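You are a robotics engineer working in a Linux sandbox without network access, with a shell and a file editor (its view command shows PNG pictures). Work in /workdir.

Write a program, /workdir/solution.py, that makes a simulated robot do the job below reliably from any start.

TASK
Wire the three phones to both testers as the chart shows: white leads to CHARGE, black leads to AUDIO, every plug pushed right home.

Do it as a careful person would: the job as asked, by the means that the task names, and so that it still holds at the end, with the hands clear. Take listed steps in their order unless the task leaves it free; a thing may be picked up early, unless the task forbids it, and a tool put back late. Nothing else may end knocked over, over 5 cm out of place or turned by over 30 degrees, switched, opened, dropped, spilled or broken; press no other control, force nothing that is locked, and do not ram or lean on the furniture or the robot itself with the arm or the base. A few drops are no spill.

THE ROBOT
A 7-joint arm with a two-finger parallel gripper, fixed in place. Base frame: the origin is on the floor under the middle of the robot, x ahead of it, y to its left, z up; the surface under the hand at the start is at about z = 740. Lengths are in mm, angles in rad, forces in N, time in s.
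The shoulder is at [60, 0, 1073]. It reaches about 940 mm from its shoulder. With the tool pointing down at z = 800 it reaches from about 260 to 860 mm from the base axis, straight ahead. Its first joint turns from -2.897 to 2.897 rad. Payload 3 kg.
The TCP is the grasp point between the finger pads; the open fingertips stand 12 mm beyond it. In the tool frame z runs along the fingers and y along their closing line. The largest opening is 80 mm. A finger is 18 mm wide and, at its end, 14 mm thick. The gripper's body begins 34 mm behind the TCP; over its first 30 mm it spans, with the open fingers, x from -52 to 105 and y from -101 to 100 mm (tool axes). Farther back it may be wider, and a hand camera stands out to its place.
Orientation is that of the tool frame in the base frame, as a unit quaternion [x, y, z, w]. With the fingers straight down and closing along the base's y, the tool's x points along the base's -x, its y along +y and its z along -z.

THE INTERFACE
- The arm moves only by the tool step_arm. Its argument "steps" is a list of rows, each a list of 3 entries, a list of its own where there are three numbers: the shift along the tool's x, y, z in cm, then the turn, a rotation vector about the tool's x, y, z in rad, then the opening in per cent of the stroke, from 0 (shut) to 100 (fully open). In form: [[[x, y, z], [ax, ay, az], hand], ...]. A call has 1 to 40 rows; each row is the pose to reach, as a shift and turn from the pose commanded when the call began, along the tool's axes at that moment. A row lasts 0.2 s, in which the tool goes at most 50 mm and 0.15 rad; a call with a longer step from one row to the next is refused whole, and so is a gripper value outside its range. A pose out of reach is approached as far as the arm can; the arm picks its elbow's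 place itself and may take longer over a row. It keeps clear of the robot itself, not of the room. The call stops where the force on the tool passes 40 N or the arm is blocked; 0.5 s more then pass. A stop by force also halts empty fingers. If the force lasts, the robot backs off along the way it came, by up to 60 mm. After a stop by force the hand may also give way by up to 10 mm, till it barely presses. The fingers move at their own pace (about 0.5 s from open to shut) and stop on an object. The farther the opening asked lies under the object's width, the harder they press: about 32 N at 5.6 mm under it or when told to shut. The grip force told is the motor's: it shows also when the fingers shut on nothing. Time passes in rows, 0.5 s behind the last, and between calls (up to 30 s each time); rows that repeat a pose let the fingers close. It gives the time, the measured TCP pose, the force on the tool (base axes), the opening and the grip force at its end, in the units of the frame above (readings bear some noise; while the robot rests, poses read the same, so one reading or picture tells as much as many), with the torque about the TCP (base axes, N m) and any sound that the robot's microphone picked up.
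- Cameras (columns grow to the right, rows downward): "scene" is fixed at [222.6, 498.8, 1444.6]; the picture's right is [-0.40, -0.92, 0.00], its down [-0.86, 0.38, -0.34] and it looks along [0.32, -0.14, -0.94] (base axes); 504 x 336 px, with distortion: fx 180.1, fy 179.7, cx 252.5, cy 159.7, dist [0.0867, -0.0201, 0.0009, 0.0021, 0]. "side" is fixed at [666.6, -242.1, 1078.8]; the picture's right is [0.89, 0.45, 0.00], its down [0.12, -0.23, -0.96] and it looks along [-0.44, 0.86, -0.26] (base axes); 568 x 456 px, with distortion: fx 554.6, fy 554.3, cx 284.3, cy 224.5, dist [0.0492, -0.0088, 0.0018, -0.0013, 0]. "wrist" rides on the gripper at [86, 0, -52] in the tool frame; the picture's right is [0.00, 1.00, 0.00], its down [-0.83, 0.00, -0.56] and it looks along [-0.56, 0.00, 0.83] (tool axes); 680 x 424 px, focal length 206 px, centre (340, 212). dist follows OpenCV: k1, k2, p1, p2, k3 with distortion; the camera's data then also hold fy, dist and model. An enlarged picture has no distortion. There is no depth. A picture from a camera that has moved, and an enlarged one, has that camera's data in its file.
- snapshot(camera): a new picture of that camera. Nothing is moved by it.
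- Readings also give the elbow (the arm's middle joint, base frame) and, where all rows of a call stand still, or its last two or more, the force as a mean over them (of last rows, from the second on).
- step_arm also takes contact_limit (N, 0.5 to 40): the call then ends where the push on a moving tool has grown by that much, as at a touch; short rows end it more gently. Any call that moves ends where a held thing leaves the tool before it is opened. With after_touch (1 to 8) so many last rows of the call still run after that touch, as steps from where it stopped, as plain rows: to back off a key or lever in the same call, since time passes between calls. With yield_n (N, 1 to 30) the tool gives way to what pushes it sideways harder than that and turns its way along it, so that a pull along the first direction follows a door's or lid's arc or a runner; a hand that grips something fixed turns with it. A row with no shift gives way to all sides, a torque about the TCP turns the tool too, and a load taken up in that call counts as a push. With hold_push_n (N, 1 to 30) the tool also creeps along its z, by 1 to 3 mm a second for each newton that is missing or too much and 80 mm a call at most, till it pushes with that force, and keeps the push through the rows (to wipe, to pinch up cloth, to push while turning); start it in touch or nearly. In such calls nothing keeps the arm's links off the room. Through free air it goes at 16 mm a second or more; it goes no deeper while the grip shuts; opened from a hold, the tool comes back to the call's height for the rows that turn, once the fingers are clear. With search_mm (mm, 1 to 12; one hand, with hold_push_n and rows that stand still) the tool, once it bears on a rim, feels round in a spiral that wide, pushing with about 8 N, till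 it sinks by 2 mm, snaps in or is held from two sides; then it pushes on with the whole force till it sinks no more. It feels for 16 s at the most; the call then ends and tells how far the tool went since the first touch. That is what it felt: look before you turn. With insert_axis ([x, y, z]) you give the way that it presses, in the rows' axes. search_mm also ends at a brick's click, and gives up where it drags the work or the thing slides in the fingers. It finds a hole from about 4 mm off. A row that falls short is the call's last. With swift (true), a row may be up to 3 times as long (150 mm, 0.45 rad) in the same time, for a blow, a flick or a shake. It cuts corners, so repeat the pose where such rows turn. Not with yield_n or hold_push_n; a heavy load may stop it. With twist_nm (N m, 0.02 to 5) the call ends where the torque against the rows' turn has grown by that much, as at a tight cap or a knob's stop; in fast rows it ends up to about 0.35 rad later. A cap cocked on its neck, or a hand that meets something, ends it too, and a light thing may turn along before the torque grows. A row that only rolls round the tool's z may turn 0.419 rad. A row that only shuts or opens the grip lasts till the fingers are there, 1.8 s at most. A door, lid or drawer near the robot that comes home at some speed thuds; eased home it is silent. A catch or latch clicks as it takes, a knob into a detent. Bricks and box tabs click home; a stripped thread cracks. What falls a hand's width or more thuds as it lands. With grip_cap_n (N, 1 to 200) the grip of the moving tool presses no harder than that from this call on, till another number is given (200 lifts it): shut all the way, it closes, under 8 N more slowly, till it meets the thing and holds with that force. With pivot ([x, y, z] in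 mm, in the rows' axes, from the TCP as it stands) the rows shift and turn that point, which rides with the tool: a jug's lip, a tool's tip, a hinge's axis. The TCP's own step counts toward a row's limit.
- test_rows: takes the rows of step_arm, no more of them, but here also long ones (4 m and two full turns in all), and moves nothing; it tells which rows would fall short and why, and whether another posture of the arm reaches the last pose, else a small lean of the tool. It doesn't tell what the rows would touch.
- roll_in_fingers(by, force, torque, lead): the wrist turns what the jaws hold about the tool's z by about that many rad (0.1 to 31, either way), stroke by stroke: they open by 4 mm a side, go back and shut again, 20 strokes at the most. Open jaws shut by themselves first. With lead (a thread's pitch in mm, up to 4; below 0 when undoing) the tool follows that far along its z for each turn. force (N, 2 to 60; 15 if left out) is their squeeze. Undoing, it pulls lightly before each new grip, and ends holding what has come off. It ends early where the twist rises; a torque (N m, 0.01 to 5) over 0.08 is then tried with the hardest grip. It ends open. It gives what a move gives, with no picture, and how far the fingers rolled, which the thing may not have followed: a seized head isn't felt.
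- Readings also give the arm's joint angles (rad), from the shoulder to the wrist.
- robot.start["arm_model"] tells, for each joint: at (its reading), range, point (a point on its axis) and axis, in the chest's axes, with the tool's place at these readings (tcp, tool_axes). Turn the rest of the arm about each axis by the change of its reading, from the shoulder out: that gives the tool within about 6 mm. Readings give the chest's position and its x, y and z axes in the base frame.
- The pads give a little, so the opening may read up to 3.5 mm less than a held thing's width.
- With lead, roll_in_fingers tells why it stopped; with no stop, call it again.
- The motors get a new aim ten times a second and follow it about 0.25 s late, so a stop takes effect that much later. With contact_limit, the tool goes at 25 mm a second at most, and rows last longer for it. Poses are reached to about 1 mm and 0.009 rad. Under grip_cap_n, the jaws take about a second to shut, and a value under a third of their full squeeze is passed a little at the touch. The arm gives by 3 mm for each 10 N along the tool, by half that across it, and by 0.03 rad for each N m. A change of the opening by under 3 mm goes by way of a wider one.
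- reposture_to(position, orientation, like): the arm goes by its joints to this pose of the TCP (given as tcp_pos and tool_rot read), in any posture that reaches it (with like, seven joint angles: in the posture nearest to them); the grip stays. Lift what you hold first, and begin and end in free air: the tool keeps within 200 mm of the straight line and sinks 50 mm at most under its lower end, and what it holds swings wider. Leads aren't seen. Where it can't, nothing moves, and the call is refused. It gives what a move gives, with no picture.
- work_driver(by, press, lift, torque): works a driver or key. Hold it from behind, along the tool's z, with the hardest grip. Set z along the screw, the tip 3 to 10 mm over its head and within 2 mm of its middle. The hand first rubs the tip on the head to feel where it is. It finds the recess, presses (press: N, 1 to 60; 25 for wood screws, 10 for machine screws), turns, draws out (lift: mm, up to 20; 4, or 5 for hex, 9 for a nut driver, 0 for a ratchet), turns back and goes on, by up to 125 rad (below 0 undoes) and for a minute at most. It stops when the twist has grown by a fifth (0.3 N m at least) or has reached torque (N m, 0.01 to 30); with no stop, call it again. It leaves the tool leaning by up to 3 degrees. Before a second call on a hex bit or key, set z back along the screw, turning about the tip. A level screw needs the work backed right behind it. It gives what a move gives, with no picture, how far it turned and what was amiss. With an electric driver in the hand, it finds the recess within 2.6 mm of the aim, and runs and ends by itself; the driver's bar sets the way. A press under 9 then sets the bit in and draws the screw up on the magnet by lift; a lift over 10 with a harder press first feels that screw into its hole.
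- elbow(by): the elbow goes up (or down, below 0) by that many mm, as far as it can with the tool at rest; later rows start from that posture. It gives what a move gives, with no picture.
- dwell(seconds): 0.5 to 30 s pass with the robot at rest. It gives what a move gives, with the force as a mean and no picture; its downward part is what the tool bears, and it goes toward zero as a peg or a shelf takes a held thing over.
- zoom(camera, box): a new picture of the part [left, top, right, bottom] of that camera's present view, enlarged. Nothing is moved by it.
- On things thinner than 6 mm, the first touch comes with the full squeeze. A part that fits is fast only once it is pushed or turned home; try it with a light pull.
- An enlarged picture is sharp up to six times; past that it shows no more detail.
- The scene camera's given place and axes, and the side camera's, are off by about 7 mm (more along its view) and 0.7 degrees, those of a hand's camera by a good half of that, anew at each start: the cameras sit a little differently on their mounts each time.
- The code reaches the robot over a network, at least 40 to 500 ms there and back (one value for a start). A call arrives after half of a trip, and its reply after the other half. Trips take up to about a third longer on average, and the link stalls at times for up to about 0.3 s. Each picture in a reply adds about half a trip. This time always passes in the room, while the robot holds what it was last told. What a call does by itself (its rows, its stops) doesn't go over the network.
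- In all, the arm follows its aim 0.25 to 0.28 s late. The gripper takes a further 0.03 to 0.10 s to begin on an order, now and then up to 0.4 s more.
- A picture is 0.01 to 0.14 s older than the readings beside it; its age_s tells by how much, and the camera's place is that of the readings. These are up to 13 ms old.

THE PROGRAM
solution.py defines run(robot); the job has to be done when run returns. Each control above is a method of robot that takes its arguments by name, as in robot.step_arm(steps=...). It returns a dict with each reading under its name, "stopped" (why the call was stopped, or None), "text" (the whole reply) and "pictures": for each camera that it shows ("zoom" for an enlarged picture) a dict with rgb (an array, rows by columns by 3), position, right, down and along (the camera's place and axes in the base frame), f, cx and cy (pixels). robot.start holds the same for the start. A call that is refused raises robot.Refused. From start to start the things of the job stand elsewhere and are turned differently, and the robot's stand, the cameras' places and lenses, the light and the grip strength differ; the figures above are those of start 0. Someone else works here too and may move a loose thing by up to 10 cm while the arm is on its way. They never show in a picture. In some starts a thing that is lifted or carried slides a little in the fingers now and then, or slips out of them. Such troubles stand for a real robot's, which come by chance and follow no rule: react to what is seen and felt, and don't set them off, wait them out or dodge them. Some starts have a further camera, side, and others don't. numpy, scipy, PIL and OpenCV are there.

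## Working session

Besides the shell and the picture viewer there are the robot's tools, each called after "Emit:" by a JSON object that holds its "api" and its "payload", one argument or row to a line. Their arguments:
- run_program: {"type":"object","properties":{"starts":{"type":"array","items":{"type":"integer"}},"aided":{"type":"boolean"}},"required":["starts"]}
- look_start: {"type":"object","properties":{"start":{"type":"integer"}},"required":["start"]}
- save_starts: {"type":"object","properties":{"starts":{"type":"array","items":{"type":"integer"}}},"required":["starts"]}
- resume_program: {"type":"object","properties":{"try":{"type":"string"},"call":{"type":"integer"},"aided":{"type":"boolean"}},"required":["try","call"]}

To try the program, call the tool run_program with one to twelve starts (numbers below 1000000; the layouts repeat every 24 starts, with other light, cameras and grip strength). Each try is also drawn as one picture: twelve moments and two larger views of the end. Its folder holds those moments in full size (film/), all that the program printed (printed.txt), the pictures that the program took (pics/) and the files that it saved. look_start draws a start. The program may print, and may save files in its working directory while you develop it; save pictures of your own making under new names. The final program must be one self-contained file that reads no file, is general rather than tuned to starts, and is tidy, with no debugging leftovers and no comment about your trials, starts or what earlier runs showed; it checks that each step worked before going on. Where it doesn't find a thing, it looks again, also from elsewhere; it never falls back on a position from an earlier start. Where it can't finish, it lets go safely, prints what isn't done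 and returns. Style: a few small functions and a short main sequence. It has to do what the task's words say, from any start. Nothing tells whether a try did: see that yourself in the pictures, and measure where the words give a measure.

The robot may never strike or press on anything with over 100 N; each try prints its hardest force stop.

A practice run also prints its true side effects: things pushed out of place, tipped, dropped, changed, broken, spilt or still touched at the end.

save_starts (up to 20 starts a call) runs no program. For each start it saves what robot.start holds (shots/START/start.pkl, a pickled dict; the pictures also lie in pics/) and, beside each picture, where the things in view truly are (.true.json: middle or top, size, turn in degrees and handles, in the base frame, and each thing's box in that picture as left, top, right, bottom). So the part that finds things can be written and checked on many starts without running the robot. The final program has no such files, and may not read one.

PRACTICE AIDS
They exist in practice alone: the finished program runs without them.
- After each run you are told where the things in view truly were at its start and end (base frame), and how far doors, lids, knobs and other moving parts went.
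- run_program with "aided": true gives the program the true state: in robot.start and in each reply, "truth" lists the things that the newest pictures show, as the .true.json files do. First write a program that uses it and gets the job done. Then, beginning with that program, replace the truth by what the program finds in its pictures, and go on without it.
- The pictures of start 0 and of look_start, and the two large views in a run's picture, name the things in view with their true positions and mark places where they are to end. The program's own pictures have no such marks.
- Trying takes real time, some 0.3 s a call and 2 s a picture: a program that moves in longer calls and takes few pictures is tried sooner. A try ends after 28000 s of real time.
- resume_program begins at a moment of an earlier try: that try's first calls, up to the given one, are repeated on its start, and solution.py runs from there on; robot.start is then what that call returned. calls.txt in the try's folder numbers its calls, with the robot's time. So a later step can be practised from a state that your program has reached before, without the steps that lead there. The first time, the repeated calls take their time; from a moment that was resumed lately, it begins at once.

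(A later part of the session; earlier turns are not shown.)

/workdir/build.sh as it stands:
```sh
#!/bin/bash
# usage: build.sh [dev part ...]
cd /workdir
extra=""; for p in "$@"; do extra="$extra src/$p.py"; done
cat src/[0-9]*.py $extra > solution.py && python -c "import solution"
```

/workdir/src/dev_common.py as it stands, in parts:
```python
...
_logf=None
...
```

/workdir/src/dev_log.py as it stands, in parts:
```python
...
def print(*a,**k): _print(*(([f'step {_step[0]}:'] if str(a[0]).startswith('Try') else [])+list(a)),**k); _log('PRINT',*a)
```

```bash
cd /workdir && cat src/20_rig.py src/30_leads.py
```

```text
# ---------------------------------------------------------------- the rig and its chart

def colours(rgb):
    r, g, b = cv2.split(cv2.GaussianBlur(rgb, (0, 0), 0.8).astype(np.float32) + 6)
    return {"green": ramp(g / np.maximum(r, b), 1.05, 1.25),
            "navy": ramp(b / r, 0.7, 0.85) * ramp(g / b, 1.25, 1.1) * ramp(g, 140, 100),
            "phone": ramp(r / g, 2.0, 2.6) * ramp(b / g, 0.6, 0.8) + ramp(b / r, 1.3, 1.7)
                     + ramp(g / b, 2.4, 3.2) * ramp(g / r, 0.68, 0.76),
            "wood": ramp(r / b, 1.5, 1.9) * ramp(r / g, 2.0, 1.8) * ramp(r / g, 1.1, 1.2)}


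def match_rig(view, xs, ys, yaws, z):
    """(score, origin, yaw) of the rig's pose whose coloured parts fit the view best."""
    maps = colours(view.rgb)
    tester = np.vstack([grid([4, 33, 70, 112], [-48, 48], [70]), grid([75, 112], [0], [70]),
                        grid([0], [-48, 48], [6, 45]), grid([0], [0], [26])])
    phone = np.vstack([grid([0], [-25, -12, 14], [38]), grid([86, 104], [-18, 18], [43])])
    marks = [("green", tester - TESTER_Y * Y, 0.35), ("navy", tester + TESTER_Y * Y, 0.2),
             ("phone", np.vstack([phone + k * PHONE_PITCH * Y for k in (-1, 0, 1)]), 0.35),
             ("wood", grid([-15], np.arange(-240, 241, 60), [0]), 0.1)]
    origins, found = grid(xs, ys, [z]), []
    for yaw in yaws:
        score = np.prod([(0.02 + view.sample(origins[:, None] + points @ turn(Z, yaw).T, maps[name],
                                             cv2.BORDER_CONSTANT).mean(1)) ** weight
                         for name, points, weight in marks], axis=0)
        found.append((score.max(), origins[score.argmax()], yaw))
    return max(found, key=lambda f: f[0])


def locate_rig(view, z):
    wide = np.arange(-480, 481, 12)
    facing = np.arctan2(view.axes[1, 2], view.axes[0, 2])
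    x, y, _ = view.eye + turn(Z, facing) @ (330 * X)
    _, (x, y, _), yaw = match_rig(view, x + wide, y + wide, facing + np.radians(np.arange(-70, 71, 5)), z)
    near = np.arange(-21, 22, 3)
    return match_rig(view, x + near, y + near, yaw + np.radians(np.arange(-5, 5.1, 0.5)), z)


def swing_to(hand, bearing, radius, height):
    """Go on an arc round the robot, facing outward."""
    now = np.arctan2(*(hand.pos - hand.shoulder)[1::-1])
    arc = [np.array([hand.shoulder[0] + radius * np.cos(a), hand.shoulder[1] + radius * np.sin(a), height])
           for a in np.linspace(now, bearing, 2 + int(abs(bearing - now) / 0.3))]
    hand.go(*arc[:-1], (arc[-1], tool_axes(bearing)), opening=80, rest=2)


def find_rig(hand):
    """Set the hand's frame on the rig, roughly: look from before it until the estimate settles."""
    first = np.arctan2(*(hand.pos - hand.shoulder)[1::-1])
    for bearing in (0.6 * first, 0.0, 0.8, -0.8, 1.5, -1.5):
        swing_to(hand, bearing, 420, BENCH_HEIGHT + 320)
        score, origin, yaw = locate_rig(hand.look(), BENCH_HEIGHT)
        for _ in range(4):
            if score < 0.25:
                break
            hand.set_frame(origin, yaw)
            hand.go((np.array([-130.0, 0, 260]), tool_axes(0, 0.15)), rest=2)
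            score, shift, more = locate_rig(hand.look(), 0)
            origin, yaw = hand.origin + hand.axes @ shift, yaw + more
            if score > 0.5 and np.linalg.norm(shift) < 25 and abs(more) < 0.08:
                hand.set_frame(origin, yaw)
                return
        hand.set_frame(np.zeros(3), 0)
    raise Trouble("the rig was not found")


def peak(scores, row, col):
    """The place of a maximum, to a fraction of a cell."""
    def offset(a, b, c):
        return 0.5 * (a - c) / min(a - 2 * b + c, -1e-9)
    if not (0 < row < scores.shape[0] - 1 and 0 < col < scores.shape[1] - 1):
        return np.array([row, col], float)
    return np.array([row + offset(*scores[row - 1:row + 2, col]), col + offset(*scores[row, col - 1:col + 2])])


def spot_sockets(view, reach, cell=0.2):
    """[(socket, pixel)] of the pale socket rims, sought up to `reach` from where they should be."""
    def span(half):
        return np.arange(-int(half / cell), int(half / cell) + 1) * cell
    pale, scores = view.rgb.min(2).astype(np.float32), {}
    for socket in SOCKETS:
        if view.shows(mouth(socket), 25):
            w, h = np.divide(SOCKET_RIM[socket[0]], 2)
            u, v = np.meshgrid(span(w + 1.2), span(h + 1.2))
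            out = np.hypot(u, v) - w if socket[0] == "jack" else np.maximum(abs(u) - w, abs(v) - h)
            rim = np.exp(-((out + 0.3) / 0.45) ** 2).astype(np.float32)
            face = view.sample(sheet(mouth(socket), Y, Z, span(u.max() + reach + cell / 2),
                                     span(v.max() + reach + cell / 2)), pale)
            scores[socket] = cv2.matchTemplate(face, rim, cv2.TM_CCOEFF_NORMED)
    if not scores:
        return []
    together = sum(ndimage.maximum_filter(s, 7).clip(0) ** 2 for s in scores.values())
    row, col = np.unravel_index(ndimage.gaussian_filter(together, 2).argmax(), together.shape)
    rows, cols = np.indices(together.shape)
    found = []
    for socket, score in scores.items():
        best = np.unravel_index(np.where(np.hypot(rows - row, cols - col) < 9, score, -1).argmax(), score.shape)
        if score[best] > 0.55:
            dz, dy = (peak(score, *best) - score.shape[0] // 2) * cell
            found.append((socket, view.project(mouth(socket) + dy * Y + dz * Z)))
    return found


def fit_rig(hand, views, reach):
    """Fit the rig's pose and the camera's mount to the sockets in the views; the errors in mm."""
    spots = [spot_sockets(view, reach) for view in views]
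    origin, yaw = hand.origin, np.arctan2(hand.axes[1, 0], hand.axes[0, 0])

    def errors(p):
        out = []
        for view, found in zip(views, spots):
            view.place(p[4:], origin + p[:3], turn(Z, yaw + p[3]))
            out += [(view.project(mouth(s)) - pixel) * np.linalg.norm(mouth(s) - view.eye) / view.f
                    for s, pixel in found]
        return np.concatenate(out + [p[4:7] * 0.02, p[7:] * 8])

    fit = least_squares(errors, np.r_[np.zeros(4), hand.mount], loss="cauchy", f_scale=reach / 10,
                        x_scale=[1, 1, 1, 0.005, 1, 1, 1, 0.005, 0.005, 0.005])
    hand.mount = fit.x[4:]
    hand.set_frame(origin + fit.x[:3], yaw + fit.x[3])
    return np.linalg.norm(errors(fit.x)[:-6].reshape(-1, 2), axis=1)


def calibrate(hand):
    """Find the rig exactly, and the camera's true mount with it; gives the views taken."""
    views = []
    for extra in (0, 15, 30):
        for y, heading, lean, back, up in ((198, 0, 0.3, 70, 50), (190, 0.6, 0.1, 75, 55), (50, -0.5, -0.1, 65, 70),
                                           (-50, 0.55, -0.15, 65, 70), (-190, -0.55, 0, 75, 55), (-198, 0, 0.25, 70, 50)):
            target = np.array([0, y, SOCKET_HEIGHT])
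            pos = target + turn(Z, heading) @ [-back - extra, 0, up + extra]
            hand.go((pos, tool_axes(heading, lean)), opening=80, rest=3)
            views.append(hand.look(target, 3))
        for reach in (14, 4, 2):
            errors = fit_rig(hand, views, reach)
        if (errors < 0.4).sum() >= max(15, 0.75 * len(errors)):
            return views
    raise Trouble("the sockets could not be measured")


def glyph(view, points):
    """The pale character in the middle of a patch, cut out and brought to one size."""
    patch = view.sample(points, view.rgb.min(2))
    _, ink = cv2.threshold(patch, 0, 1, cv2.THRESH_BINARY | cv2.THRESH_OTSU)
    count, labels, stats, middles = cv2.connectedComponentsWithStats(ink)
    off_middle = np.linalg.norm(middles - np.divide(ink.shape[::-1], 2), axis=1) / ink.shape[0]
    k = max(range(1, count), key=lambda i: stats[i, 4] * (off_middle[i] < 0.25), default=0)
    left, top, w, h, _ = stats[k]
    cut = cv2.resize((labels == k)[top:top + h, left:left + w].astype(np.float32), (24, 32))
    cut = cv2.GaussianBlur(cut, (0, 0), 1.2).ravel()
    return unit(cut - cut.mean())


def best_order(scores):
    """For each row of a square table its column, and how clearly that beats the next best order."""
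    ranked = sorted((sum(scores[i][j] for i, j in enumerate(order)), order)
                    for order in itertools.permutations(range(len(scores))))
    return ranked[-1][1], ranked[-1][0] - ranked[-2][0]


def read_chart(hand, views):
    """The six links, each a pair (tester socket, phone socket)."""
    def label(socket):
        at = mouth(socket) + 14.5 * Z
        view = max((v for v in views if v.shows(at, 45)), key=lambda v: unit(at - v.eye)[0])
        return glyph(view, sheet(at, -Y, -Z, np.arange(-10, 10, 0.2), np.arange(-8, 8, 0.2)))

    up = turn(Y, CHART_LEAN) @ Z
    board = sheet(CHART_FOOT * X, -Y, up, np.arange(-70, 71), np.arange(260, 50, -1))
    for back, height in ((160, 230), (190, 210), (130, 260)):
        hand.travel(np.array([-back, 0.0, height]), tool_axes(0, 0.25), 80)
        view = hand.look(np.array([130, 0, 95]), 2.4)
        r, g, b = cv2.split(view.rgb.astype(np.float32))
        tints = [(r - g).clip(0), (b - r).clip(0), (g - b).clip(0)]
        cells = [cv2.blur(view.sample(board, tint), (96, 36)) for tint in tints]
        rows = [board[np.unravel_index(cell.argmax(), cell.shape)] for cell in cells]
        phones, sure = best_order([[view.sample(sheet([0, y, 38], Y, Z, [-32, -18, -12, 12, 22], [-2, 0, 2]), tint).mean() / 50
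                                    for _, y in PHONE_USB] for tint in tints])
        links = []
        for side, tester, phone in ((1, CHARGE, PHONE_USB), (-1, AUDIO, PHONE_JACK)):
            printed = [glyph(view, sheet(row + side * CHART_COLUMN * Y, -Y, -up, np.arange(-20, 20, 0.4),
                                         np.arange(-17, 17, 0.4))) for row in rows]
            order, margin = best_order(np.array(printed) @ np.array([label(s) for s in tester]).T)
            links += [(tester[i], phone[j]) for i, j in zip(order, phones)]
            sure = min(sure, margin)
        if sure > 0.2 and np.diff(sorted(row[2] for row in rows)).min() > 25:
            return links
    raise Trouble("the chart could not be read")


# ---------------------------------------------------------------- plugs and cables

@dataclass(eq=False)
class Plug:
    """A plug on the bench: the middle of its body's front, and its cable as far as it was traced."""
    kind: str
    front: np.ndarray
    heading: float
    score: float = 0.0
    cable: np.ndarray = None

    def behind(self, distance):
        return self.front - distance * towards(self.heading)

    @property
    def grip(self):
        return self.behind(GRIP_BACK)

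    @property
    def root(self):
        return self.behind(BUILDS[self.kind].length + BOOT)

    def moved(self, other):
        """How far this pose is from another's, in mm."""
        return np.linalg.norm(self.front - other.front) + 30 * abs(wrap(self.heading - other.heading))


class TopView:
    """Maps of how white and how black things stand out from the bench, on a level plane."""

    def __init__(self, low, high, cell, z=4.0):
        self.low, self.cell, self.z = np.array(low, float), cell, z
        self.size = tuple(int(n) for n in (high - self.low) / cell)
        self.maps = {name: np.zeros(self.size[::-1], np.float32) for name in ("white", "black", "seen")}
        self.maps["eye"] = np.zeros((*self.size[::-1], 3), np.float32)

    def flatten(self, view):
        """The view laid on the plane, and where that shows the bench rather than the rig."""
        corners = np.float32([(0, 0), (1, 0), (1, 1), (0, 1)]) * 50
        seen = np.float32([*view.eye[:2] + 100 * view.axes[:2, 2] - self.low]) / self.cell + corners
        pixels = view.project(np.c_[self.low + seen * self.cell, [self.z] * 4])
        warp = cv2.getPerspectiveTransform(np.float32(pixels), np.float32(seen))
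        shown = cv2.warpPerspective(np.ones(view.rgb.shape[:2], np.uint8), warp, self.size, flags=cv2.INTER_NEAREST)
        for low, high in RIG_BOXES + [[-1.5], [1.5]]:
            box = grid(*zip(low, high))
            box[:, 2] = box[:, 2].clip(self.z, view.eye[2] - 30)
            hidden = view.eye + (box - view.eye) * (view.eye[2] - self.z) / (view.eye[2] - box[:, 2:])
            cv2.fillConvexPoly(shown, cv2.convexHull(np.int32((hidden[:, :2] - self.low) / self.cell)), 0)
        return cv2.warpPerspective(view.rgb, warp, self.size, borderMode=cv2.BORDER_REPLICATE), shown > 0

    def add(self, view, replace=False):
        """Fill in what this view shows; what earlier ones showed stays, unless it is to be replaced."""
        rgb, shown = self.flatten(view)
        skip = round(3 / self.cell)
        nearest = ndimage.distance_transform_edt(~shown[::skip, ::skip], return_distances=False, return_indices=True)
        mirrored = [np.clip(2 * n - i, 0, len(i.swapaxes(0, k)) - 1) for k, (n, i) in enumerate(zip(nearest, np.indices(nearest.shape[1:])))]
        ground = cv2.resize(cv2.medianBlur(rgb[::skip, ::skip][tuple(mirrored)], 21), self.size)
        new = shown & (replace | (self.maps["seen"] == 0))
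        r, _, b = ((rgb[new] + 4.0) / (ground[new] + 4.0)).T
        self.maps["white"][new] = ramp(b, 1.1, 1.6) * ramp(b / r, 1.1, 1.35)
        self.maps["black"][new] = ramp(r / np.sqrt(b / r), 0.54, 0.3)
        self.maps["seen"][new], self.maps["eye"][new] = 1, view.eye
        self.maps["taken"] = np.float32(np.maximum(self.maps["white"], self.maps["black"]) > 0.6)
        for colour, other, full in (("white", "black", 0.65), ("black", "white", 0.55)):
            cable = ramp(cv2.GaussianBlur(self.maps[colour], (0, 0), 1.3 / self.cell), 0, full)
            unknown = np.maximum(1 - self.maps["seen"], cv2.dilate(self.maps[other], None))
            self.maps[colour + " way"] = np.maximum(3 * cable, 2.3 * unknown)
        return self

    def at(self, name, points):
        """The values of a map at an array of points."""
        image, cells = self.maps[name], ((points - self.low) / self.cell).astype(np.float32)
        flat = cells.reshape(-1, 2)
        flat = np.resize(flat, (len(flat) // 1000 + 1, 1000, 2))
        values = cv2.remap(image, flat, None, cv2.INTER_LINEAR).reshape(-1, *image.shape[2:])
        return values[:cells.size // 2].reshape(*cells.shape[:-1], *image.shape[2:])


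def plug_scores(top, kind, fronts, headings, margin):
    """How well a plug's outline fits at each pose: filled `margin` inside it, empty that far outside."""
    build = BUILDS[kind]
    ahead, left = towards(headings), towards(headings + np.pi / 2)
    eye = top.at("eye", fronts[:1])[0]
    bulge = 0.3 * build.height * (fronts - eye[:2]) / max(eye[2] - top.z, 100)
    grow_u, grow_v = abs((bulge * ahead).sum(1))[:, None], abs((bulge * left).sum(1))[:, None]

    def mean(us, vs, du=0, dv=0):
        u, v = (a.ravel() for a in np.meshgrid(us, vs))
        u, v = u + du * grow_u, v + dv * np.sign(v) * grow_v
        return top.at(build.colour, fronts[:, None] + u[..., None] * ahead[:, None] + v[..., None] * left[:, None]).mean(1)

    half, back = build.width / 2, -build.length
    along, across = np.linspace(back + 3, -3, 6), [-half + 1.5, half - 1.5]
    body = mean(along, [-half + margin, 0, half - margin], 0, 1)
    sides = mean(along, [-half - margin, half + margin], 0, 1)
    nose = mean([-margin], across + [0], 1) - mean([margin, 3.5], across, 1)
    shoulders = [-max(half - 1.5, 4.2), max(half - 1.5, 4.2)]
    tail = mean([back + margin], across, -1) - mean([back - margin, back - 5], shoulders, -1, 1)
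    stub = mean(back - np.array([2, 6, 10, 14, 18]), [0])
    beyond = mean(build.tip + np.array([2, 5, 8]), [-1.5, 1.5], 1)
    return np.sqrt(stub) * body * (0.45 * (body - sides) + 0.3 * nose + 0.25 * tail - 0.2 * beyond).clip(0)


def fit_plug(top, plug, shifts, turns, margin):
    """The best pose on a grid of shifts and turns about the plug's middle."""
    poses = grid(shifts, shifts, turns)
    half, headings = BUILDS[plug.kind].length / 2, plug.heading + poses[:, 2]
    fronts = plug.behind(half) + poses[:, :2] + half * towards(headings)
    scores = plug_scores(top, plug.kind, fronts, headings, margin)
    best = scores.argmax()
    return Plug(plug.kind, fronts[best], wrap(headings[best]), scores[best], plug.cable)


def cable_marks(top, colour, points, headings):
    """How much the map looks like a thin cable running that way."""
    side = 5 * towards(headings + np.pi / 2)
    beside = top.at(colour, points + side) + top.at(colour, points - side)
    return top.at(colour, points) - 0.5 * beside


def trace(top, colour, start, heading, length, beam=600):
    """Smooth ways along a cable: for each step their (points, headings, costs, parents)."""
    changes = np.array([0, 0.012, -0.012, 0.035, -0.035, 0.08, -0.08, 0.2, -0.2])
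    offsets = grid([-1.5, 0, 1.5], [0], [-0.12, -0.06, 0, 0.06, 0.12])
    points = start + offsets[:, :1] * towards(heading + np.pi / 2)
    headings, costs, bends = heading + offsets[:, 2], np.zeros(15), np.zeros(15)
    steps = [(points, headings, costs, None)]
    for _ in range(int(length / TRACE_STEP)):
        parent, change = (a.ravel() for a in np.meshgrid(np.arange(len(points)), changes))
        jolt = change / (0.012 + 0.25 * abs(bends[parent]))
        bends = (bends[parent] + change).clip(-0.6, 0.6)
        points = points[parent] + TRACE_STEP * towards(headings[parent] + bends / 2)
        headings = headings[parent] + bends
        costs = costs[parent] + 3 - top.at(colour + " way", points) + np.log1p(jolt ** 2 / 4) + 2 * bends ** 2
        keep = costs.argsort()
        keep = keep[costs[keep] < costs[keep[0]] + 45]
        cells = np.round(np.c_[points, headings / 0.04, bends / 0.04][keep]) @ [1e9, 1e6, 1e3, 1]
        keep = keep[np.sort(np.unique(cells, return_index=True)[1])]
        areas = np.round(np.c_[points / 6, headings / 0.4][keep]) @ [1e6, 1e3, 1]
        by_area = np.argsort(areas, kind="stable")
        rank = np.arange(len(keep)) - np.searchsorted(areas[by_area], areas[by_area])
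        keep = keep[np.sort(by_area[rank < 20])[:beam]]
        points, headings, costs, bends = points[keep], headings[keep], costs[keep], bends[keep]
        steps.append((points, headings, costs, parent[keep]))
    return steps


def way_back(steps, index):
    """The points of the way that ends at `index` in the last step."""
    way = []
    for points, _, _, parents in reversed(steps):
        way.append(points[index])
        index = None if parents is None else parents[index]
    return np.array(way[::-1])


def find_plugs(top, colour):
    """Plugs of a colour that have a cable behind them, the best first."""
    mass = cv2.GaussianBlur(top.maps[colour], (0, 0), 3.5 / top.cell)
    found = []
    for cell in np.argwhere((mass == ndimage.maximum_filter(mass, 7)) & (mass > 0.5)):
        for kind in (k for k, build in BUILDS.items() if build.colour == colour):
            plug = Plug(kind, top.low + cell[::-1] * top.cell + [BUILDS[kind].length / 2, 0], 0.0)
            plug = fit_plug(top, plug, np.arange(-6, 7, 2), np.arange(-np.pi, np.pi, 0.15), 1.8)
            found.append(fit_plug(top, plug, np.arange(-3, 3.1, 0.75), np.arange(-0.12, 0.13, 0.04), 1.6))
    plugs = []
    for plug in sorted(found, key=lambda p: -p.score):
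        if plug.score > 0.3 and all(np.linalg.norm(plug.behind(11) - p.behind(11)) > 12 for p in plugs):
            plug.cable = way_back(trace(top, colour, plug.root, plug.heading + np.pi, 100, 100), 0)
            dx, dy = np.gradient(plug.cable, axis=0).T
            plug.score *= ramp(cable_marks(top, colour, plug.cable, np.arctan2(dy, dx)).mean(), 0.1, 0.6)
            plugs.append(plug)
    return sorted(plugs, key=lambda p: -p.score)


def join_costs(top, plug, ends):
    """For each end (its root and heading on the map), how poorly a cable leads there from the plug."""
    steps = trace(top, BUILDS[plug.kind].colour, plug.root, plug.heading + np.pi, CABLE_LENGTH + 70)
    return [min((costs + (np.linalg.norm(points - root, axis=1) - 3).clip(0) / 2 + 5 * abs(wrap(headings - heading))).min()
                + ((n * TRACE_STEP - CABLE_LENGTH) / 25) ** 2
                for n, (points, headings, costs, _) in enumerate(steps) if n * TRACE_STEP > CABLE_LENGTH - 90)
            for root, heading in ends]


def clutter(top, point, heading, half_width):
    """The area of things (mm²) where the fingers come down beside something that wide."""
    across = np.arange(half_width + 3, half_width + GRIP_PLAY + FINGER_THICKNESS + 1)
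    u, v = np.meshgrid(np.arange(-10, 11), np.r_[across, -across])
    return top.at("taken", point + u[..., None] * towards(heading) + v[..., None] * towards(heading + np.pi / 2)).sum()
```

```bash
cd /workdir && cat src/40_plan.py src/50_work.py src/60_main.py
```

```text
# ---------------------------------------------------------------- which plug goes where

def camera_pose(eye, lean):
    rot = tool_axes(0, lean)
    return np.array(eye, float) - rot @ CAMERA_PLACE, rot


def look_down(hand, point, height, zoom, back=0.0):
    """A picture of a point from as nearly above it as the arm can get."""
    for lean, slope in ((-0.25, 0), (0, 0.28), (0.15, 0.45), (0.3, 0.7), (0.3, 1.1)):
        pose = camera_pose(point + [-back - slope * height, 0, height], lean)
        if hand.can(*pose):
            break
    hand.travel(*pose, opening=0)
    return hand.look(point, zoom)


def loose_plugs(top, seated):
    """The plugs found on the bench, by how many they fall short of those due, and whether there are too many."""
    found = find_plugs(top, "white") + find_plugs(top, "black")
    plugs, missing, extra = [], 0, False
    for kind in BUILDS:
        due = sum(s[0] == kind and s not in seated for s in SOCKETS)
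        likely = [p for p in found if p.kind == kind and p.score > 0.45]
        plugs += likely[:due]
        missing += due - len(likely[:due])
        extra |= any(p.score > 0.7 for p in likely[due:])
    return plugs, missing, extra


def survey(hand, seated, y=0.0):
    """A map of the bench and the plugs on it; the testers' sides are looked at when plugs are missing."""
    top = TopView((-400, -430), (150, 430), 1.0)
    hand.travel(*camera_pose((-200, y, 305), -0.27), opening=0)
    for box in ((60, 140, 350, 321), (330, 140, 620, 321), (215, 0, 465, 156), (0, 0, 250, 156), (430, 0, 680, 156)):
        top.add(hand.look(box=box))
    plugs, missing, extra = loose_plugs(top, seated)
    for side, colour in ((-1, "black"), (1, "white")):
        due = sum(BUILDS[s[0]].colour == colour and s not in seated for s in SOCKETS)
        if missing and sum(BUILDS[p.kind].colour == colour for p in plugs) < due or missing and y:
            hand.travel(*camera_pose((-200, side * 270, 280), 0.2), opening=0)
            top.add(hand.look(np.array([10, side * 290, 0]), 3), replace=True)
            plugs, missing, extra = loose_plugs(top, seated)
    return top, plugs, extra


def pairings(ends):
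    """All ways to pair the ends off, also leaving some over."""
    if len(ends) < 2:
        yield []
        return
    yield from pairings(ends[1:])
    for k in range(1, len(ends)):
        yield from ([(ends[0], ends[k])] + rest for rest in pairings(ends[1:k] + ends[k + 1:]))


def kind_of(end):
    return end.kind if isinstance(end, Plug) else end[0]


def memory_cost(pair, known):
    """How far the two ends are from having been one lead at the last look."""
    def change(now, before):
        if isinstance(now, Plug) and isinstance(before, Plug) and now.kind == before.kind:
            return min(now.moved(before) / 4, 16)
        return 0 if now == before else 20
    return min((change(pair[0], a) + change(pair[1], b) for lead in known for a, b in (lead, lead[::-1])), default=20)


def fold_cost(a, b):
    """How unlike two plugs lie to those of a folded lead: side by side, the same way round."""
    if not isinstance(b, Plug):
        return 10
    apart, ahead = b.front - a.front, unit(towards(a.heading) + towards(b.heading))
    return min((abs(np.linalg.norm(apart) - 42) + abs(apart @ ahead)) / 5 + 10 * abs(wrap(a.heading - b.heading)), 16)


def pair_up(top, plugs, sockets, known):
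    """The leads, each a loose plug and its other end: a loose plug, or the socket that it is in."""
    def on_map(end):
        if isinstance(end, Plug):
            return end.root, end.heading
        root, eye = mouth(end) - (BUILDS[end[0]].length + BOOT) * X, top.at("eye", np.array([[-100.0, 0]]))[0]
        return (eye + (root - eye) * (eye[2] - top.z) / (eye[2] - root[2]))[:2], 0.0

    leads = []
    for colour, kinds in (("white", {"wide", "slim"}), ("black", {"jack"})):
        ends = [end for end in plugs + sockets if kind_of(end) in kinds]
        costs = {}
        for k, a in enumerate(ends):
            mates = [b for b in ends[k + 1:] if {kind_of(a), kind_of(b)} == kinds]
            if mates and isinstance(a, Plug):
                for b, cost in zip(mates, join_costs(top, a, [on_map(b) for b in mates])):
                    costs[a, b] = min(0.6 * cost, 22) + min(memory_cost((a, b), known), 20) + fold_cost(a, b) - 52
        leads += min(pairings(ends), key=lambda pairs: sum(costs.get(pair, np.inf) for pair in pairs))
    return leads


def covers(way, plug):
    """How much a cable along these points would hinder a grip on the plug."""
    return ramp(np.linalg.norm(way - plug.grip, axis=1).min(), 40, 18)


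def plugged_way(first, second):
    """Roughly where a lead will lie between two sockets."""
    t = np.linspace(0, 1, 50)[:, None]
    depth = 4 / 3 * np.sqrt(max(CABLE_LENGTH ** 2 - 1.3 * (first[1] - second[1]) ** 2, 0)) / 2
    return np.c_[-32 - 3 * depth * t * (1 - t), first[1] + (second[1] - first[1]) * t * t * (3 - 2 * t)]


def first_move(top, lead, link, failures):
    """(cost, plug, socket): the better way to begin a link with a lead that lies loose."""
    moves = []
    for (a, b), (first, second) in itertools.product((lead, lead[::-1]), (link, link[::-1])):
        if a.kind == first[0]:
            sweep = np.linspace((-70, first[1]), (a.behind(230) + b.behind(230)) / 2, 30)
            cost = (covers(sweep, b) + (abs(a.front[1] - first[1]) + abs(b.front[1] - second[1])) / 400
                    + 0.5 * ramp(clutter(top, a.grip, a.heading, BUILDS[a.kind].width / 2 + 2), 10, 40)
                    + sum(0.5 for plug in failures if plug.moved(a) < 15))
            moves.append((cost, a, first))
    return min(moves, key=lambda move: move[0], default=(np.inf, None, None))


def next_move(top, leads, links, seated, failures):
    """The plug to take next and its socket: a begun link first, else so that cables cover few loose plugs."""
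    for plug, end in leads:
        if not isinstance(end, Plug):
            return plug, next(s for link in links if end in link for s in link if s != end)
    links = [link for link in links if not seated.intersection(link)]
    moves = {(lead, link): first_move(top, lead, link, failures) for lead in leads for link in links}
    moves = {key: move for key, move in moves.items() if move[1]}
    hinder = {(link, lead): sum(covers(plugged_way(*link), plug) for plug in lead) for lead in leads for link in links}
    buried = {lead: sum(ramp(clutter(top, p.grip, p.heading, BUILDS[p.kind].width / 2 + 2), 10, 40) for p in lead)
              for lead in leads}

    @functools.cache
    def best(leads, links):
        options = [(move[0] + sum(hinder[link, other] for other in leads - {lead}) + 0.3 * buried[lead] * len(leads)
                    + best(leads - {lead}, links - {link})[0], move[1:])
                   for (lead, link), move in moves.items() if lead in leads and link in links]
        return min(options, key=lambda option: option[0], default=(0, None))

    move = best(frozenset(leads), frozenset(links))[1]
    if move is None:
        raise Trouble("no lead was found for the open links")
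    return move


# ---------------------------------------------------------------- handling

def grip_pose(point, heading, lean=0.0):
    """The pose that has the fingers' ends on the bench, on either side of a point."""
    rot = tool_axes(heading, lean)
    return lifted(point, 3.5 + 7 * lean) - (FINGERTIP - 3.5) * rot[:, 2], rot


def socket_pose(socket, lean):
    pos, rot = grip_pose((-GRIP_BACK, socket[1]), 0, lean)
    return pos + (SOCKET_HEIGHT - BUILDS[socket[0]].height / 2) * Z, rot


def least_lean(hand, point, heading, socket=None):
    """The least lean that lets the hand grip at a point and reach the socket, or None."""
    for lean in (0, 0.1, 0.2, 0.3):
        if (abs(heading) < 1.7 and hand.can(*grip_pose(point, heading, lean))
                and (socket is None or hand.reaches(*socket_pose(socket, lean)))):
            return lean
    return None


def pinch(hand, pos, rot, width):
    """Come down on something that lies on the bench and shut the fingers on it."""
    hand.move((lifted(pos, 70), rot), pos + 11 * Z, opening=width + 2 * GRIP_PLAY, rest=2)
    hand.settle(pos + 11 * Z, rot, 0.9)
    hand.go(pos - 1.5 * Z, step=4, contact_limit=3)
    if hand.pos[2] > pos[2] + 2.2:
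        raise Trouble("the fingers came down on something")
    hand.go(hand.aim[0] + 0.3 * Z * hand.force[2].clip(1, 6), opening=0, rest=4)
    if not width - 3 < hand.gap < width + 0.3:
        raise Trouble(f"the fingers shut to {hand.gap} mm")


def let_go(hand):
    """Open a little and draw the fingers straight up."""
    hand.go(opening=hand.gap + 7, rest=2)
    hand.rise(100)


def look_closer(hand, top, plug):
    """The plug's exact pose from a picture above it, which also renews the map there."""
    view = look_down(hand, lifted(plug.behind(55), top.z), 200, 2.4)
    top.add(view, replace=True)
    near = TopView(plug.front - 70, plug.front + 70, 0.35).add(view)
    colour, fits = BUILDS[plug.kind].colour, []
    for kind in (k for k, build in BUILDS.items() if build.colour == colour):
        fit = fit_plug(near, Plug(kind, plug.front, plug.heading), np.arange(-6, 6.1, 1), np.arange(-0.2, 0.21, 0.04), 1.4)
        fits.append(fit_plug(near, fit, np.arange(-1.5, 1.6, 0.25), np.arange(-0.06, 0.07, 0.015), 0.6))
    fit = max(fits, key=lambda f: f.score)
    if fit.kind != plug.kind or fit.score < 0.25:
        raise Trouble("the plug is not where it was")
    return fit


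def drag(hand, top, plug):
    """Pinch the plug's cable and draw the plug to a place where it can be gripped."""
    cable = way_back(trace(top, BUILDS[plug.kind].colour, plug.root, plug.heading + np.pi, 220), 0)
    holds = []
    for k in range(3, len(cable) - 2):
        heading = np.arctan2(*(cable[k - 2] - cable[k + 2])[::-1])
        heading = wrap(2 * heading) / 2
        lean = least_lean(hand, cable[k], heading)
        if lean is not None and cable[k][0] > BENCH_FRONT:
            holds.append((k + 20 * lean + min(clutter(top, cable[k], heading, 1), 60), k, heading, lean))
    if not holds:
        raise Trouble("the cable cannot be reached")
    _, k, heading, lean = min(holds)
    new_heading = np.clip(heading - plug.heading, -1.4, 1.4)
    spin, half_width = new_heading - heading, BUILDS[plug.kind].width / 2
    arm = turn(Z, spin)[:2, :2] @ (plug.grip - cable[k])
    own = Plug(plug.kind, plug.front, plug.heading, cable=cable[:k + 10])
    places = []
    for grip in grid(np.arange(-210, -74, 15), plug.grip[1] + np.arange(-150, 151, 10), [0])[:, :2]:
        hold, ahead = grip - arm, wrap(plug.heading + spin)
        if (abs(grip[1]) < 320 and hold[0] > BENCH_FRONT and np.linalg.norm(grip - plug.grip) > 25
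                and hand.can(*grip_pose(hold, new_heading, lean)) and hand.can(*grip_pose(grip + [10, 0], ahead, 0.1))):
            crowd = clutter(top, grip, ahead, half_width + 8) + clutter(top, grip, ahead, -3)
            places.append((np.linalg.norm(grip - plug.grip) + 2 * min(crowd, 100), tuple(hold)))
    if not places:
        raise Trouble("there is no room for the plug")
    start, rot = grip_pose(cable[k], heading, lean)
    end, end_rot = grip_pose(min(places)[1], new_heading, lean)
    pinch(hand, start, rot, CABLE_WIDTH)
    back = start + 0.7 * min(end[0] - start[0], 0) * X
    hand.move(back + 8 * Z, (end + 8 * Z, end_rot), end + Z, step=15)
    let_go(hand)


def push_home(hand, socket, front):
    """Push the held plug in until it stops; `front` is its body's front in the tool frame."""
    def standing_out():
        return -(hand.pos + hand.rot @ front)[0]

    tip = BUILDS[socket[0]].tip
    hand.go(hand.aim[0] + (standing_out() + 3) * X, step=2, contact_limit=5)
    if standing_out() > tip - 1.5:
        hand.go(hand.aim[0] - 1 * X)
        hand.go(rest=3, hold_push_n=10, search_mm=4, insert_axis=(X @ hand.aim[1]).tolist())
        hand.aim = hand.pos, hand.aim[1]
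    for _ in range(2):
        if standing_out() < tip - 1.5 and -hand.force[0] < 14:
            hand.go(hand.aim[0] + (standing_out() + 7) * X, step=1.5, contact_limit=max(17 + hand.force[0], 3))
    return standing_out()


def plug_in(hand, plug, socket, lean):
    """Take the plug off the bench and push it home in its socket."""
    build = BUILDS[plug.kind]
    pinch(hand, *grip_pose(plug.grip, plug.heading, lean), build.width)
    front = (lifted(plug.front, build.height / 2) - hand.pos) @ hand.rot * [1, 0, 1]
    rot, gap = tool_axes(0, lean), hand.gap
    ready = mouth(socket) - (build.tip + 3) * X - rot @ front
    above = ready + 20 * Z
    hand.move(lifted(hand.aim[0], above[2]), step=15)
    hand.move((above - 40 * X, rot), above, ready, step=20, rest=2)
    hand.settle(ready, rot)
    if abs(hand.gap - gap) > 1.5:
        raise Trouble("the plug slipped out")
    out = push_home(hand, socket, front)
    if out > 1.5:
        hand.move(hand.aim[0] - (build.tip + 6 - out) * X, step=4)
        hand.move(hand.aim[0] + 20 * Z, (above - 80 * X), lifted(above - 80 * X, FINGERTIP + 2), step=15)
        raise Trouble("the plug did not go in")
    hand.go(hand.aim[0] + 0.2 * min(hand.force[0] + 3, 0) * X)
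    let_go(hand)


def seat_gap(hand, socket):
    """How far the plug in a socket stands out from home, or None if there is no plug."""
    build = BUILDS[socket[0]]
    view = look_down(hand, mouth(socket) - 30 * X, 170, 4)
    top = TopView((-100, socket[1] - 50), (0, socket[1] + 50), 0.25, SOCKET_HEIGHT).add(view)
    xs, half = np.arange(-55, -12, 0.25), build.width / 2 + 1
    strip = top.at(build.colour, sheet(socket[1] * Y, X, Y, xs, np.arange(-half, half + 0.1, 0.25))[..., :2])
    widths = 0.25 * strip.sum(0)
    rear = -build.length - 0.3 * build.height * (-build.length - view.eye[0]) / (view.eye[2] - SOCKET_HEIGHT)
    gaps = np.arange(-2, build.tip + 1, 0.1)
    models = [np.interp(xs + gap - rear, [-BOOT - 0.3, -BOOT + 0.3, -0.4, 0.4], [CABLE_WIDTH, 4.4, 5.6, build.width])
              for gap in gaps]
    fits = [np.corrcoef(model, widths + 1e-6 * xs)[0, 1] for model in models]
    if max(fits) < 0.8 or widths[-20:].mean() < 0.5 * build.width:
        return None
    return gaps[np.argmax(fits)]


def push_again(hand, socket, gap):
    """Grip a plug that stands out of its socket and push it home."""
    build = BUILDS[socket[0]]
    lean = next((lean for lean in (0, 0.1, 0.2) if hand.reaches(*socket_pose(socket, lean))), 0.3)
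    pos, rot = socket_pose(socket, lean)
    pos = pos - gap * X
    hand.move((pos + 60 * Z, rot), pos + 12 * Z, opening=build.width + 5, rest=2)
    hand.settle(pos + 12 * Z, rot)
    if not hand.go(pos, step=4, contact_limit=4):
        raise Trouble("the fingers came down on something")
    hand.go(opening=0, rest=4)
    push_home(hand, socket, (mouth(socket) - gap * X - hand.pos) @ hand.rot)
    hand.go(hand.aim[0] + 0.2 * min(hand.force[0] + 3, 0) * X)
    let_go(hand)


def is_home(hand, socket):
    """Look whether the socket's plug is right home, and push it there if it stands out."""
    gap = seat_gap(hand, socket)
    if gap is not None and gap > 0.9:
        push_again(hand, socket, gap)
        gap = seat_gap(hand, socket)
    return gap is not None


# ---------------------------------------------------------------- the job

def wire(hand, links, seated):
    """Look, make one move, and look again, until every plug is home."""
    leads, failures, idle = [], [], 0
    for _ in range(60):
        if len(seated) == len(SOCKETS):
            seated -= {socket for socket in SOCKETS if not is_home(hand, socket)}
            if len(seated) == len(SOCKETS):
                return
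        plug = None
        try:
            top, plugs, extra = survey(hand, seated, (0, -90, 90)[idle % 3])
            if extra:
                seated -= {socket for socket in seated if not is_home(hand, socket)}
                plugs = loose_plugs(top, seated)[0]
            begun = [s for link in links for s in link if seated.intersection(link) == {s}]
            leads = pair_up(top, plugs, begun, leads)
            idle += 1
            plug, socket = next_move(top, leads, links, seated, failures)
            exact = look_closer(hand, top, plug)
            idle = 0
            lean = least_lean(hand, exact.grip, exact.heading, socket)
            crowded = clutter(top, exact.grip, exact.heading, BUILDS[plug.kind].width / 2) > 15
            if lean is None or crowded or sum(plug.moved(p) < 15 for p in failures) % 3 == 2:
                drag(hand, top, exact)
            else:
                plug_in(hand, exact, socket, lean)
                if is_home(hand, socket):
                    seated.add(socket)
                    leads = [tuple(socket if end is plug else end for end in lead) for lead in leads]
        except Trouble as trouble:
            print("Trying again:", trouble)
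            failures += [plug] if plug else []
            let_go(hand)
    raise Trouble("too many tries")


def run(robot):
    hand, seated = Hand(robot), set()
    try:
        find_rig(hand)
        wire(hand, read_chart(hand, calibrate(hand)), seated)
        print("All twelve plugs are home.")
    except Trouble as trouble:
        print(f"Not done: {trouble}. Sockets still empty: {[s for s in SOCKETS if s not in seated]}")
    hand.rise(200)
```

```bash
cd /workdir && cat src/dev_common.py src/dev_log.py tmp/lib.py tmp/mont.py
```

```text
# ---- development only
import pickle as _pk, time as _time, functools as _ft
from PIL import Image as _Im
np.set_printoptions(precision=2, suppress=True, linewidth=170)
def _save_view(name, v, **extra):
    _Im.fromarray(v.rgb).save(name + '.png', compress_level=3)
    _pk.dump(dict(picture={k: x for k, x in v.picture.items() if k != 'rgb'}, eye=v.eye, axes=v.axes, **extra), open(name + '.pkl', 'wb'))
def _trace(name, show=lambda r: r):
    f = globals()[name]
    @_ft.wraps(f)
    def g(*a, **k):
        t = _time.process_time(); r = f(*a, **k)
        print(f'  [{name} {_time.process_time()-t:.1f}s]', show(r)); return r
    globals()[name] = g
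_logf=None
def _log(*a):
    global _logf
    if _logf is None: _logf=open('log.txt','w')
    print(*a,file=_logf,flush=True)
_ncall=[0]
class _Spy:
    def __init__(s,robot): s._r=robot; s.start=robot.start; s.Refused=robot.Refused; s.hand=None; s.truth=robot.start.get('truth')
    def __getattr__(s,name):
        f=getattr(s._r,name)
        def g(**k):
            r=f(**k); _ncall[0]+=1
            if r.get('truth'): s.truth=r['truth']
            if name not in('zoom','snapshot','test_rows') and s.hand:
                h=s.hand; old=h.reading; h.reading=r
                o={a:b for a,b in k.items() if a not in('steps','position','orientation')}
                hd=np.degrees(np.arctan2(h.rot[0,1]*-1,h.rot[1,1]))
                _log(f"{_ncall[0]} t{r['clock']:.0f} {name[:6]} n{len(k.get('steps',[]))} {o or ''} pos {np.round(h.pos,1)} h{hd:.0f} F {np.round(h.force,1)} gap {h.gap} J {np.round(r['joint angles'],1)} {r['stopped'] or ''} {r.get('sound') or ''}")
                if r['stopped'] and 'contact' not in str(r['stopped']) or 'search_mm' in k or 'heard' in r['text']: _log('   TEXT',r['text'][:400].replace('\n',' | '))
                h.reading=old
            return r
        return g
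_Hand_init=Hand.__init__
def _init(self,robot):
    spy=_Spy(robot); spy.hand=self; _Hand_init(self,spy)
Hand.__init__=_init

def _fmt(e): return f'{e.kind[0]}({e.front[0]:.0f},{e.front[1]:.0f},{np.degrees(e.heading):.0f}|{e.score*100:.0f})' if isinstance(e,Plug) else f'[{e[0][0]}{e[1]:.0f}]'
def _hook(name, after=None, before=None):
    f=globals()[name]
    def g(*a,**k):
        if before: before(*a,**k)
        t=_time.process_time()
        try: r=f(*a,**k)
        except Trouble as e: _log(f'!! {name}: {e}'); raise
        if after: after(r,_time.process_time()-t,*a,**k)
        return r
    globals()[name]=g
_H=[None]; _tag=['x']; _step=[0]
_look=Hand.look
def _look2(self,*a,**k):
    v=_look(self,*a,**k); _H[0]=self
    _pk.dump(dict(picture={k: x for k, x in v.picture.items() if k != 'rgb'}, eye=v.eye, axes=v.axes, pos=self.pos, rot=self.rot, truth=_truth(self), rgb=cv2.imencode('.jpg',v.rgb,[1,97,cv2.IMWRITE_JPEG_SAMPLING_FACTOR,cv2.IMWRITE_JPEG_SAMPLING_FACTOR_444])[1]), open(f'v{_step[0]:02d}_{_ncall[0]:04d}_{_tag[0]}.pkl','wb'))
    return v
Hand.look=_look2
def _truth(h):
    out=[]
    for t in h.robot.truth or []:
        if 'plug' in t['name']:
            c=(np.array(t['centre'])-h.origin)@h.axes; out.append((t['name'].split()[0],c,wrap(np.radians(t['yaw']+90)-np.arctan2(h.axes[1,0],h.axes[0,0])),t['tilt']))
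    return out
def _near_truth(h,p):
    T=_truth(h)
    if not T: return ''
    n,c,hd,tilt=min(T,key=lambda t:np.linalg.norm(t[1][:2]-p[:2])); f=c[:2]+{'wide':11.5,'slim':11,'black':8}[n]*towards(hd)
    return f' TRUE {n} front {np.round(f,1)} z{c[2]:.1f} h{np.degrees(hd):.0f} tilt{tilt}'
def _settag(t):
    def f(*a,**k): _tag[0]=t
    return f
def _sv(hand,seated,y=0):
    _tag[0]='survey'; _step[0]+=1; _log(f'===== step {_step[0]} seated',' '.join(_fmt(s) for s in seated),'y',y); _pk.dump((hand.origin,hand.axes,hand.mount,hand.shoulder,set(seated)),open(f'f{_step[0]:02d}.pkl','wb'))
_hook('survey',before=_sv,after=lambda r,t,*a,**k:_log(f'** survey {t:.1f}s',' '.join(map(_fmt,r[1])),'extra' if r[2] else ''))
_hook('pair_up',after=lambda r,t,*a:_log(f'** leads {t:.1f}s',' '.join(_fmt(a)+'~'+_fmt(b) for a,b in r)))
_hook('next_move',after=lambda r,t,*a:_log(f'** move',_fmt(r[0]),'->',_fmt(r[1])))
_hook('look_closer',before=_settag('hover'),after=lambda r,t,h,top,p:_log('** exact',_fmt(r),np.round(r.front,1),'clutter',clutter(top,r.grip,r.heading,BUILDS[r.kind].width/2),_near_truth(h,r.grip)))
_hook('drag',before=lambda *a:(_log('** drag'),print(f'step {_step[0]}: drag',_fmt(a[2]))))
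_hook('plug_in',before=lambda h,p,s,l:_log('** plug_in lean',l))
_hook('push_again',before=lambda h,s,g:print(f'step {_step[0]}: push again',s,round(g,1)))
def _pinched(r,t,h,pos,rot,w):
    _tag[0]='grip'; h.look(h.pos+h.rot@[0,0,9],6); _log('** gripped',_near_truth(h,h.pos))
_hook('pinch',after=_pinched)
def _pre(h,s,front):
    _tag[0]='held'; h.look(h.pos+h.rot@[0,0,9],6); _log('** ready: front at',np.round(h.pos+h.rot@front-[0,s[1],35],1),_near_truth(h,h.pos))
_hook('push_home',before=_pre,after=lambda r,t,*a:_log('** pushed, out',round(r,2)))
_hook('seat_gap',before=_settag('seat'),after=lambda r,t,h,s:_log('** seat',_fmt(s),r if r is None else round(r,2),_near_truth(h,mouth(s))))
_hook('calibrate',after=lambda r,t,h:_log('** frame',h.origin,h.mount[:3],np.degrees(h.mount[3:]),h.shoulder))
_hook('read_chart',after=lambda r,t,*a:_log('** links',r))
_print=print
def print(*a,**k): _print(*(([f'step {_step[0]}:'] if str(a[0]).startswith('Try') else [])+list(a)),**k); _log('PRINT',*a)
import sys,pickle,glob,os,numpy as np,cv2,time
from PIL import Image
sys.path.insert(0,'/workdir')
import types
S=types.ModuleType('S'); sys.modules['S']=S
for f in sorted(glob.glob('/workdir/src/[0-9]*.py')): exec(compile(open(f).read(),f,'exec'),S.__dict__)
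np.set_printoptions(precision=2, suppress=True, linewidth=170)
def load(name):
    d=pickle.load(open(name+'.pkl','rb')); v=S.View.__new__(S.View)
    v.rgb=np.array(Image.open(name+'.png').convert('RGB')); v.picture=d['picture']; v.f=d['picture']['f']; v.centre=np.array([d['picture']['cx'],d['picture']['cy']]); v.eye=d['eye']; v.axes=d['axes']; v.extra=d
    return v
def gathered():
    out={}
    for d in sorted(glob.glob('/workdir/runs/01[123]_start*')):
        if os.path.exists(d+'/s_r4.pkl'): out[int(d.split('start')[1])]=d
    return dict(sorted(out.items()))
def up(im): return np.ascontiguousarray(im[::-1,::-1])
def tile(ims,cols,out,sc=1):
    ims=[cv2.resize(i,None,fx=sc,fy=sc,interpolation=cv2.INTER_AREA if sc<1 else cv2.INTER_CUBIC) for i in ims]
    h=max(i.shape[0] for i in ims); w=max(i.shape[1] for i in ims); rows=(len(ims)+cols-1)//cols
    M=np.zeros((rows*h,cols*w,3),np.uint8)
    for k,i in enumerate(ims): M[k//cols*h:k//cols*h+i.shape[0],k%cols*w:k%cols*w+i.shape[1]]=i if i.ndim==3 else i[...,None]
    Image.fromarray(M).save(out)
import sys,numpy as np,cv2
from PIL import Image
out,cols,sc=sys.argv[1],int(sys.argv[2]),float(sys.argv[3])
ims=[np.array(Image.open(f).convert('RGB')) for f in sys.argv[4:]]
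import os
flip=os.environ.get('FLIP','1')=='1'
ims=[cv2.resize(np.ascontiguousarray(i[::-1,::-1] if flip else i),None,fx=sc,fy=sc,interpolation=cv2.INTER_CUBIC if sc>1 else cv2.INTER_AREA) for i in ims]
for i,f in zip(ims,sys.argv[4:]): cv2.putText(i,'/'.join(f.split('/')[-2:])[-34:],(3,13),0,0.42,(255,0,255),1)
h=max(i.shape[0] for i in ims); w=max(i.shape[1] for i in ims)
rows=(len(ims)+cols-1)//cols
M=np.zeros((rows*h,cols*w,3),np.uint8)
for k,i in enumerate(ims): M[k//cols*h:k//cols*h+i.shape[0],k%cols*w:k%cols*w+i.shape[1]]=i
Image.fromarray(M).save(out)
```

```bash
cd /workdir && python - <<'E'
s=open('src/dev_common.py').read()
s=s.replace("    print(*a,file=_logf,flush=True)","    _logf.write(' '.join(map(str,a))+'\\n'); _logf.flush()")
open('src/dev_common.py','w').write(s)
E
./build.sh dev_common dev_log && echo ok
```

```text
ok
```

Emit:
{"api": "run_program", "payload": {
  "starts": [20],
  "aided": true
}}

```text
start 20: the program ran to its end; ended at 1828 s after 1273 calls; force stops 1, the hardest at 40 N; side effects: none; picture: runs/015_start20/film.png
truly, at the start (base frame, mm): white usb lead middle [106.0, 570.0, 743.0]; wide white plug middle [135.0, 695.0, 744.0], turned -19.0 degrees; slim white plug middle [173.0, 676.0, 743.0], turned -24.0 degrees; white usb lead middle [156.0, 511.0, 743.0]; wide white plug middle [235.0, 599.0, 744.0], turned -55.0 degrees; slim white plug middle [273.0, 577.0, 743.0], turned -50.0 degrees; white usb lead middle [201.0, 440.0, 742.0]; wide white plug middle [284.0, 536.0, 744.0], turned -51.0 degrees; slim white plug middle [311.0, 504.0, 743.0], turned -51.0 degrees; black audio lead middle [280.0, 398.0, 742.0]; black plug middle [364.0, 498.0, 744.0], turned -49.0 degrees;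 black plug middle [391.0, 466.0, 744.0], turned -49.0 degrees; black audio lead middle [345.0, 351.0, 742.0]; black plug middle [423.0, 456.0, 744.0], turned -46.0 degrees; black plug middle [452.0, 426.0, 744.0], turned -46.0 degrees; black audio lead middle [355.0, 255.0, 742.0]
truly, at the end (base frame, mm): white usb lead middle [289.0, 522.0, 758.0]; wide white plug middle [258.0, 693.0, 775.0], turned -43.0 degrees; slim white plug middle [458.0, 495.0, 775.0], turned -45.0 degrees; white usb lead middle [220.0, 560.0, 753.0]; wide white plug middle [281.0, 671.0, 774.0], turned -45.0 degrees; slim white plug middle [335.0, 618.0, 775.0], turned -45.0 degrees; white usb lead middle [248.0, 552.0, 759.0]; wide white plug middle [236.0, 717.0, 775.0], turned -45.0 degrees; slim white plug middle [397.0, 556.0, 775.0], turned -45.0 degrees; black audio lead middle [405.0, 391.0, 757.0]; black plug middle [419.0, 539.0, 775.0], turned -44.0 degrees; black plug middle [564.0, 394.0, 775.0], turned -45.0 degrees; black audio lead middle [418.0, 363.0, 755.0]; black plug middle [479.0, 478.0, 775.0], turned -44.0 degrees; black plug middle [518.0, 439.0, 775.0], turned -45.0 degrees; black audio lead middle [378.0, 427.0, 757.0]
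the fingers came down on something
step 24: drag s(-61,260,62|100)
step 24: Trying again: the fingers came down on something
step 25: drag s(-61,260,62|99)
step 25: Trying again: the fingers came down on something
step 26: drag s(-61,260,62|100)
step 26: Trying again: the fingers came down on something
step 27: drag s(-60,261,63|100)
step 27: Trying again: the fingers came down on something
step 28: drag s(-61,261,62|99)
step 28: Trying again: the fingers came down on something
step 29: drag s(-60,261,63|100)
step 29: Trying again: the fingers came down on something
step 30: drag s(-60,260,62|99)
step 31: drag s(-141,108,9|66)
step 31: Trying again: the fingers came down on something
step 32: push again ('wide', 166.0) 0.9
step 32: Trying again: the fingers came down on something
step 33: push again ('wide', 230.0) 2.9
step 33: Trying again: the fingers came down on something
step 34: push again ('wide', 230.0) 2.7
step 34: Trying again: the fingers came down on something
step 35: push again ('wide', 230.0) 2.6
step 35: Trying again: the fingers came down on something
step 36: push again ('wide', 230.0) 2.5
step 36: Trying again: the fingers came down on something
step 37: push again ('wide', 230.0) 2.7
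step 37: Trying again: the fingers came down on something
step 38: push again ('wide', 230.0) 2.5
step 38: Trying again: the fingers came down on something
step 39: push again ('wide', 166.0) 1.2
step 39: Trying again: the fingers came down on something
step 40: push again ('wide', 230.0) 2.5
step 40: Trying again: the fingers came down on something
step 41: push again ('wide', 230.0) 2.7
step 41: Trying again: the fingers came down on something
step 42: push again ('wide', 230.0) 2.7
step 42: Trying again: the fingers came down on something
step 43: push again ('wide', 230.0) 2.7
step 43: Trying again: the fingers came down on something
step 44: push again ('wide', 230.0) 2.5
step 44: Trying again: the fingers came down on something
step 45: push again ('wide', 230.0) 2.7
step 45: push again ('wide', 198.0) 1.4
step 45: Trying again: the fingers came down on something
step 46: push again ('wide', 166.0) 1.8
step 46: Trying again: the fingers came down on something
step 47: push again ('wide', 166.0) 2.0
step 47: push again ('wide', 230.0) 1.2
step 47: Trying again: the fingers came down on something
step 48: push again ('wide', 230.0) 1.2
step 49: Trying again: no lead was found for the open links
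step 50: drag s(-142,98,-10|30)
All twelve plugs are home.
```

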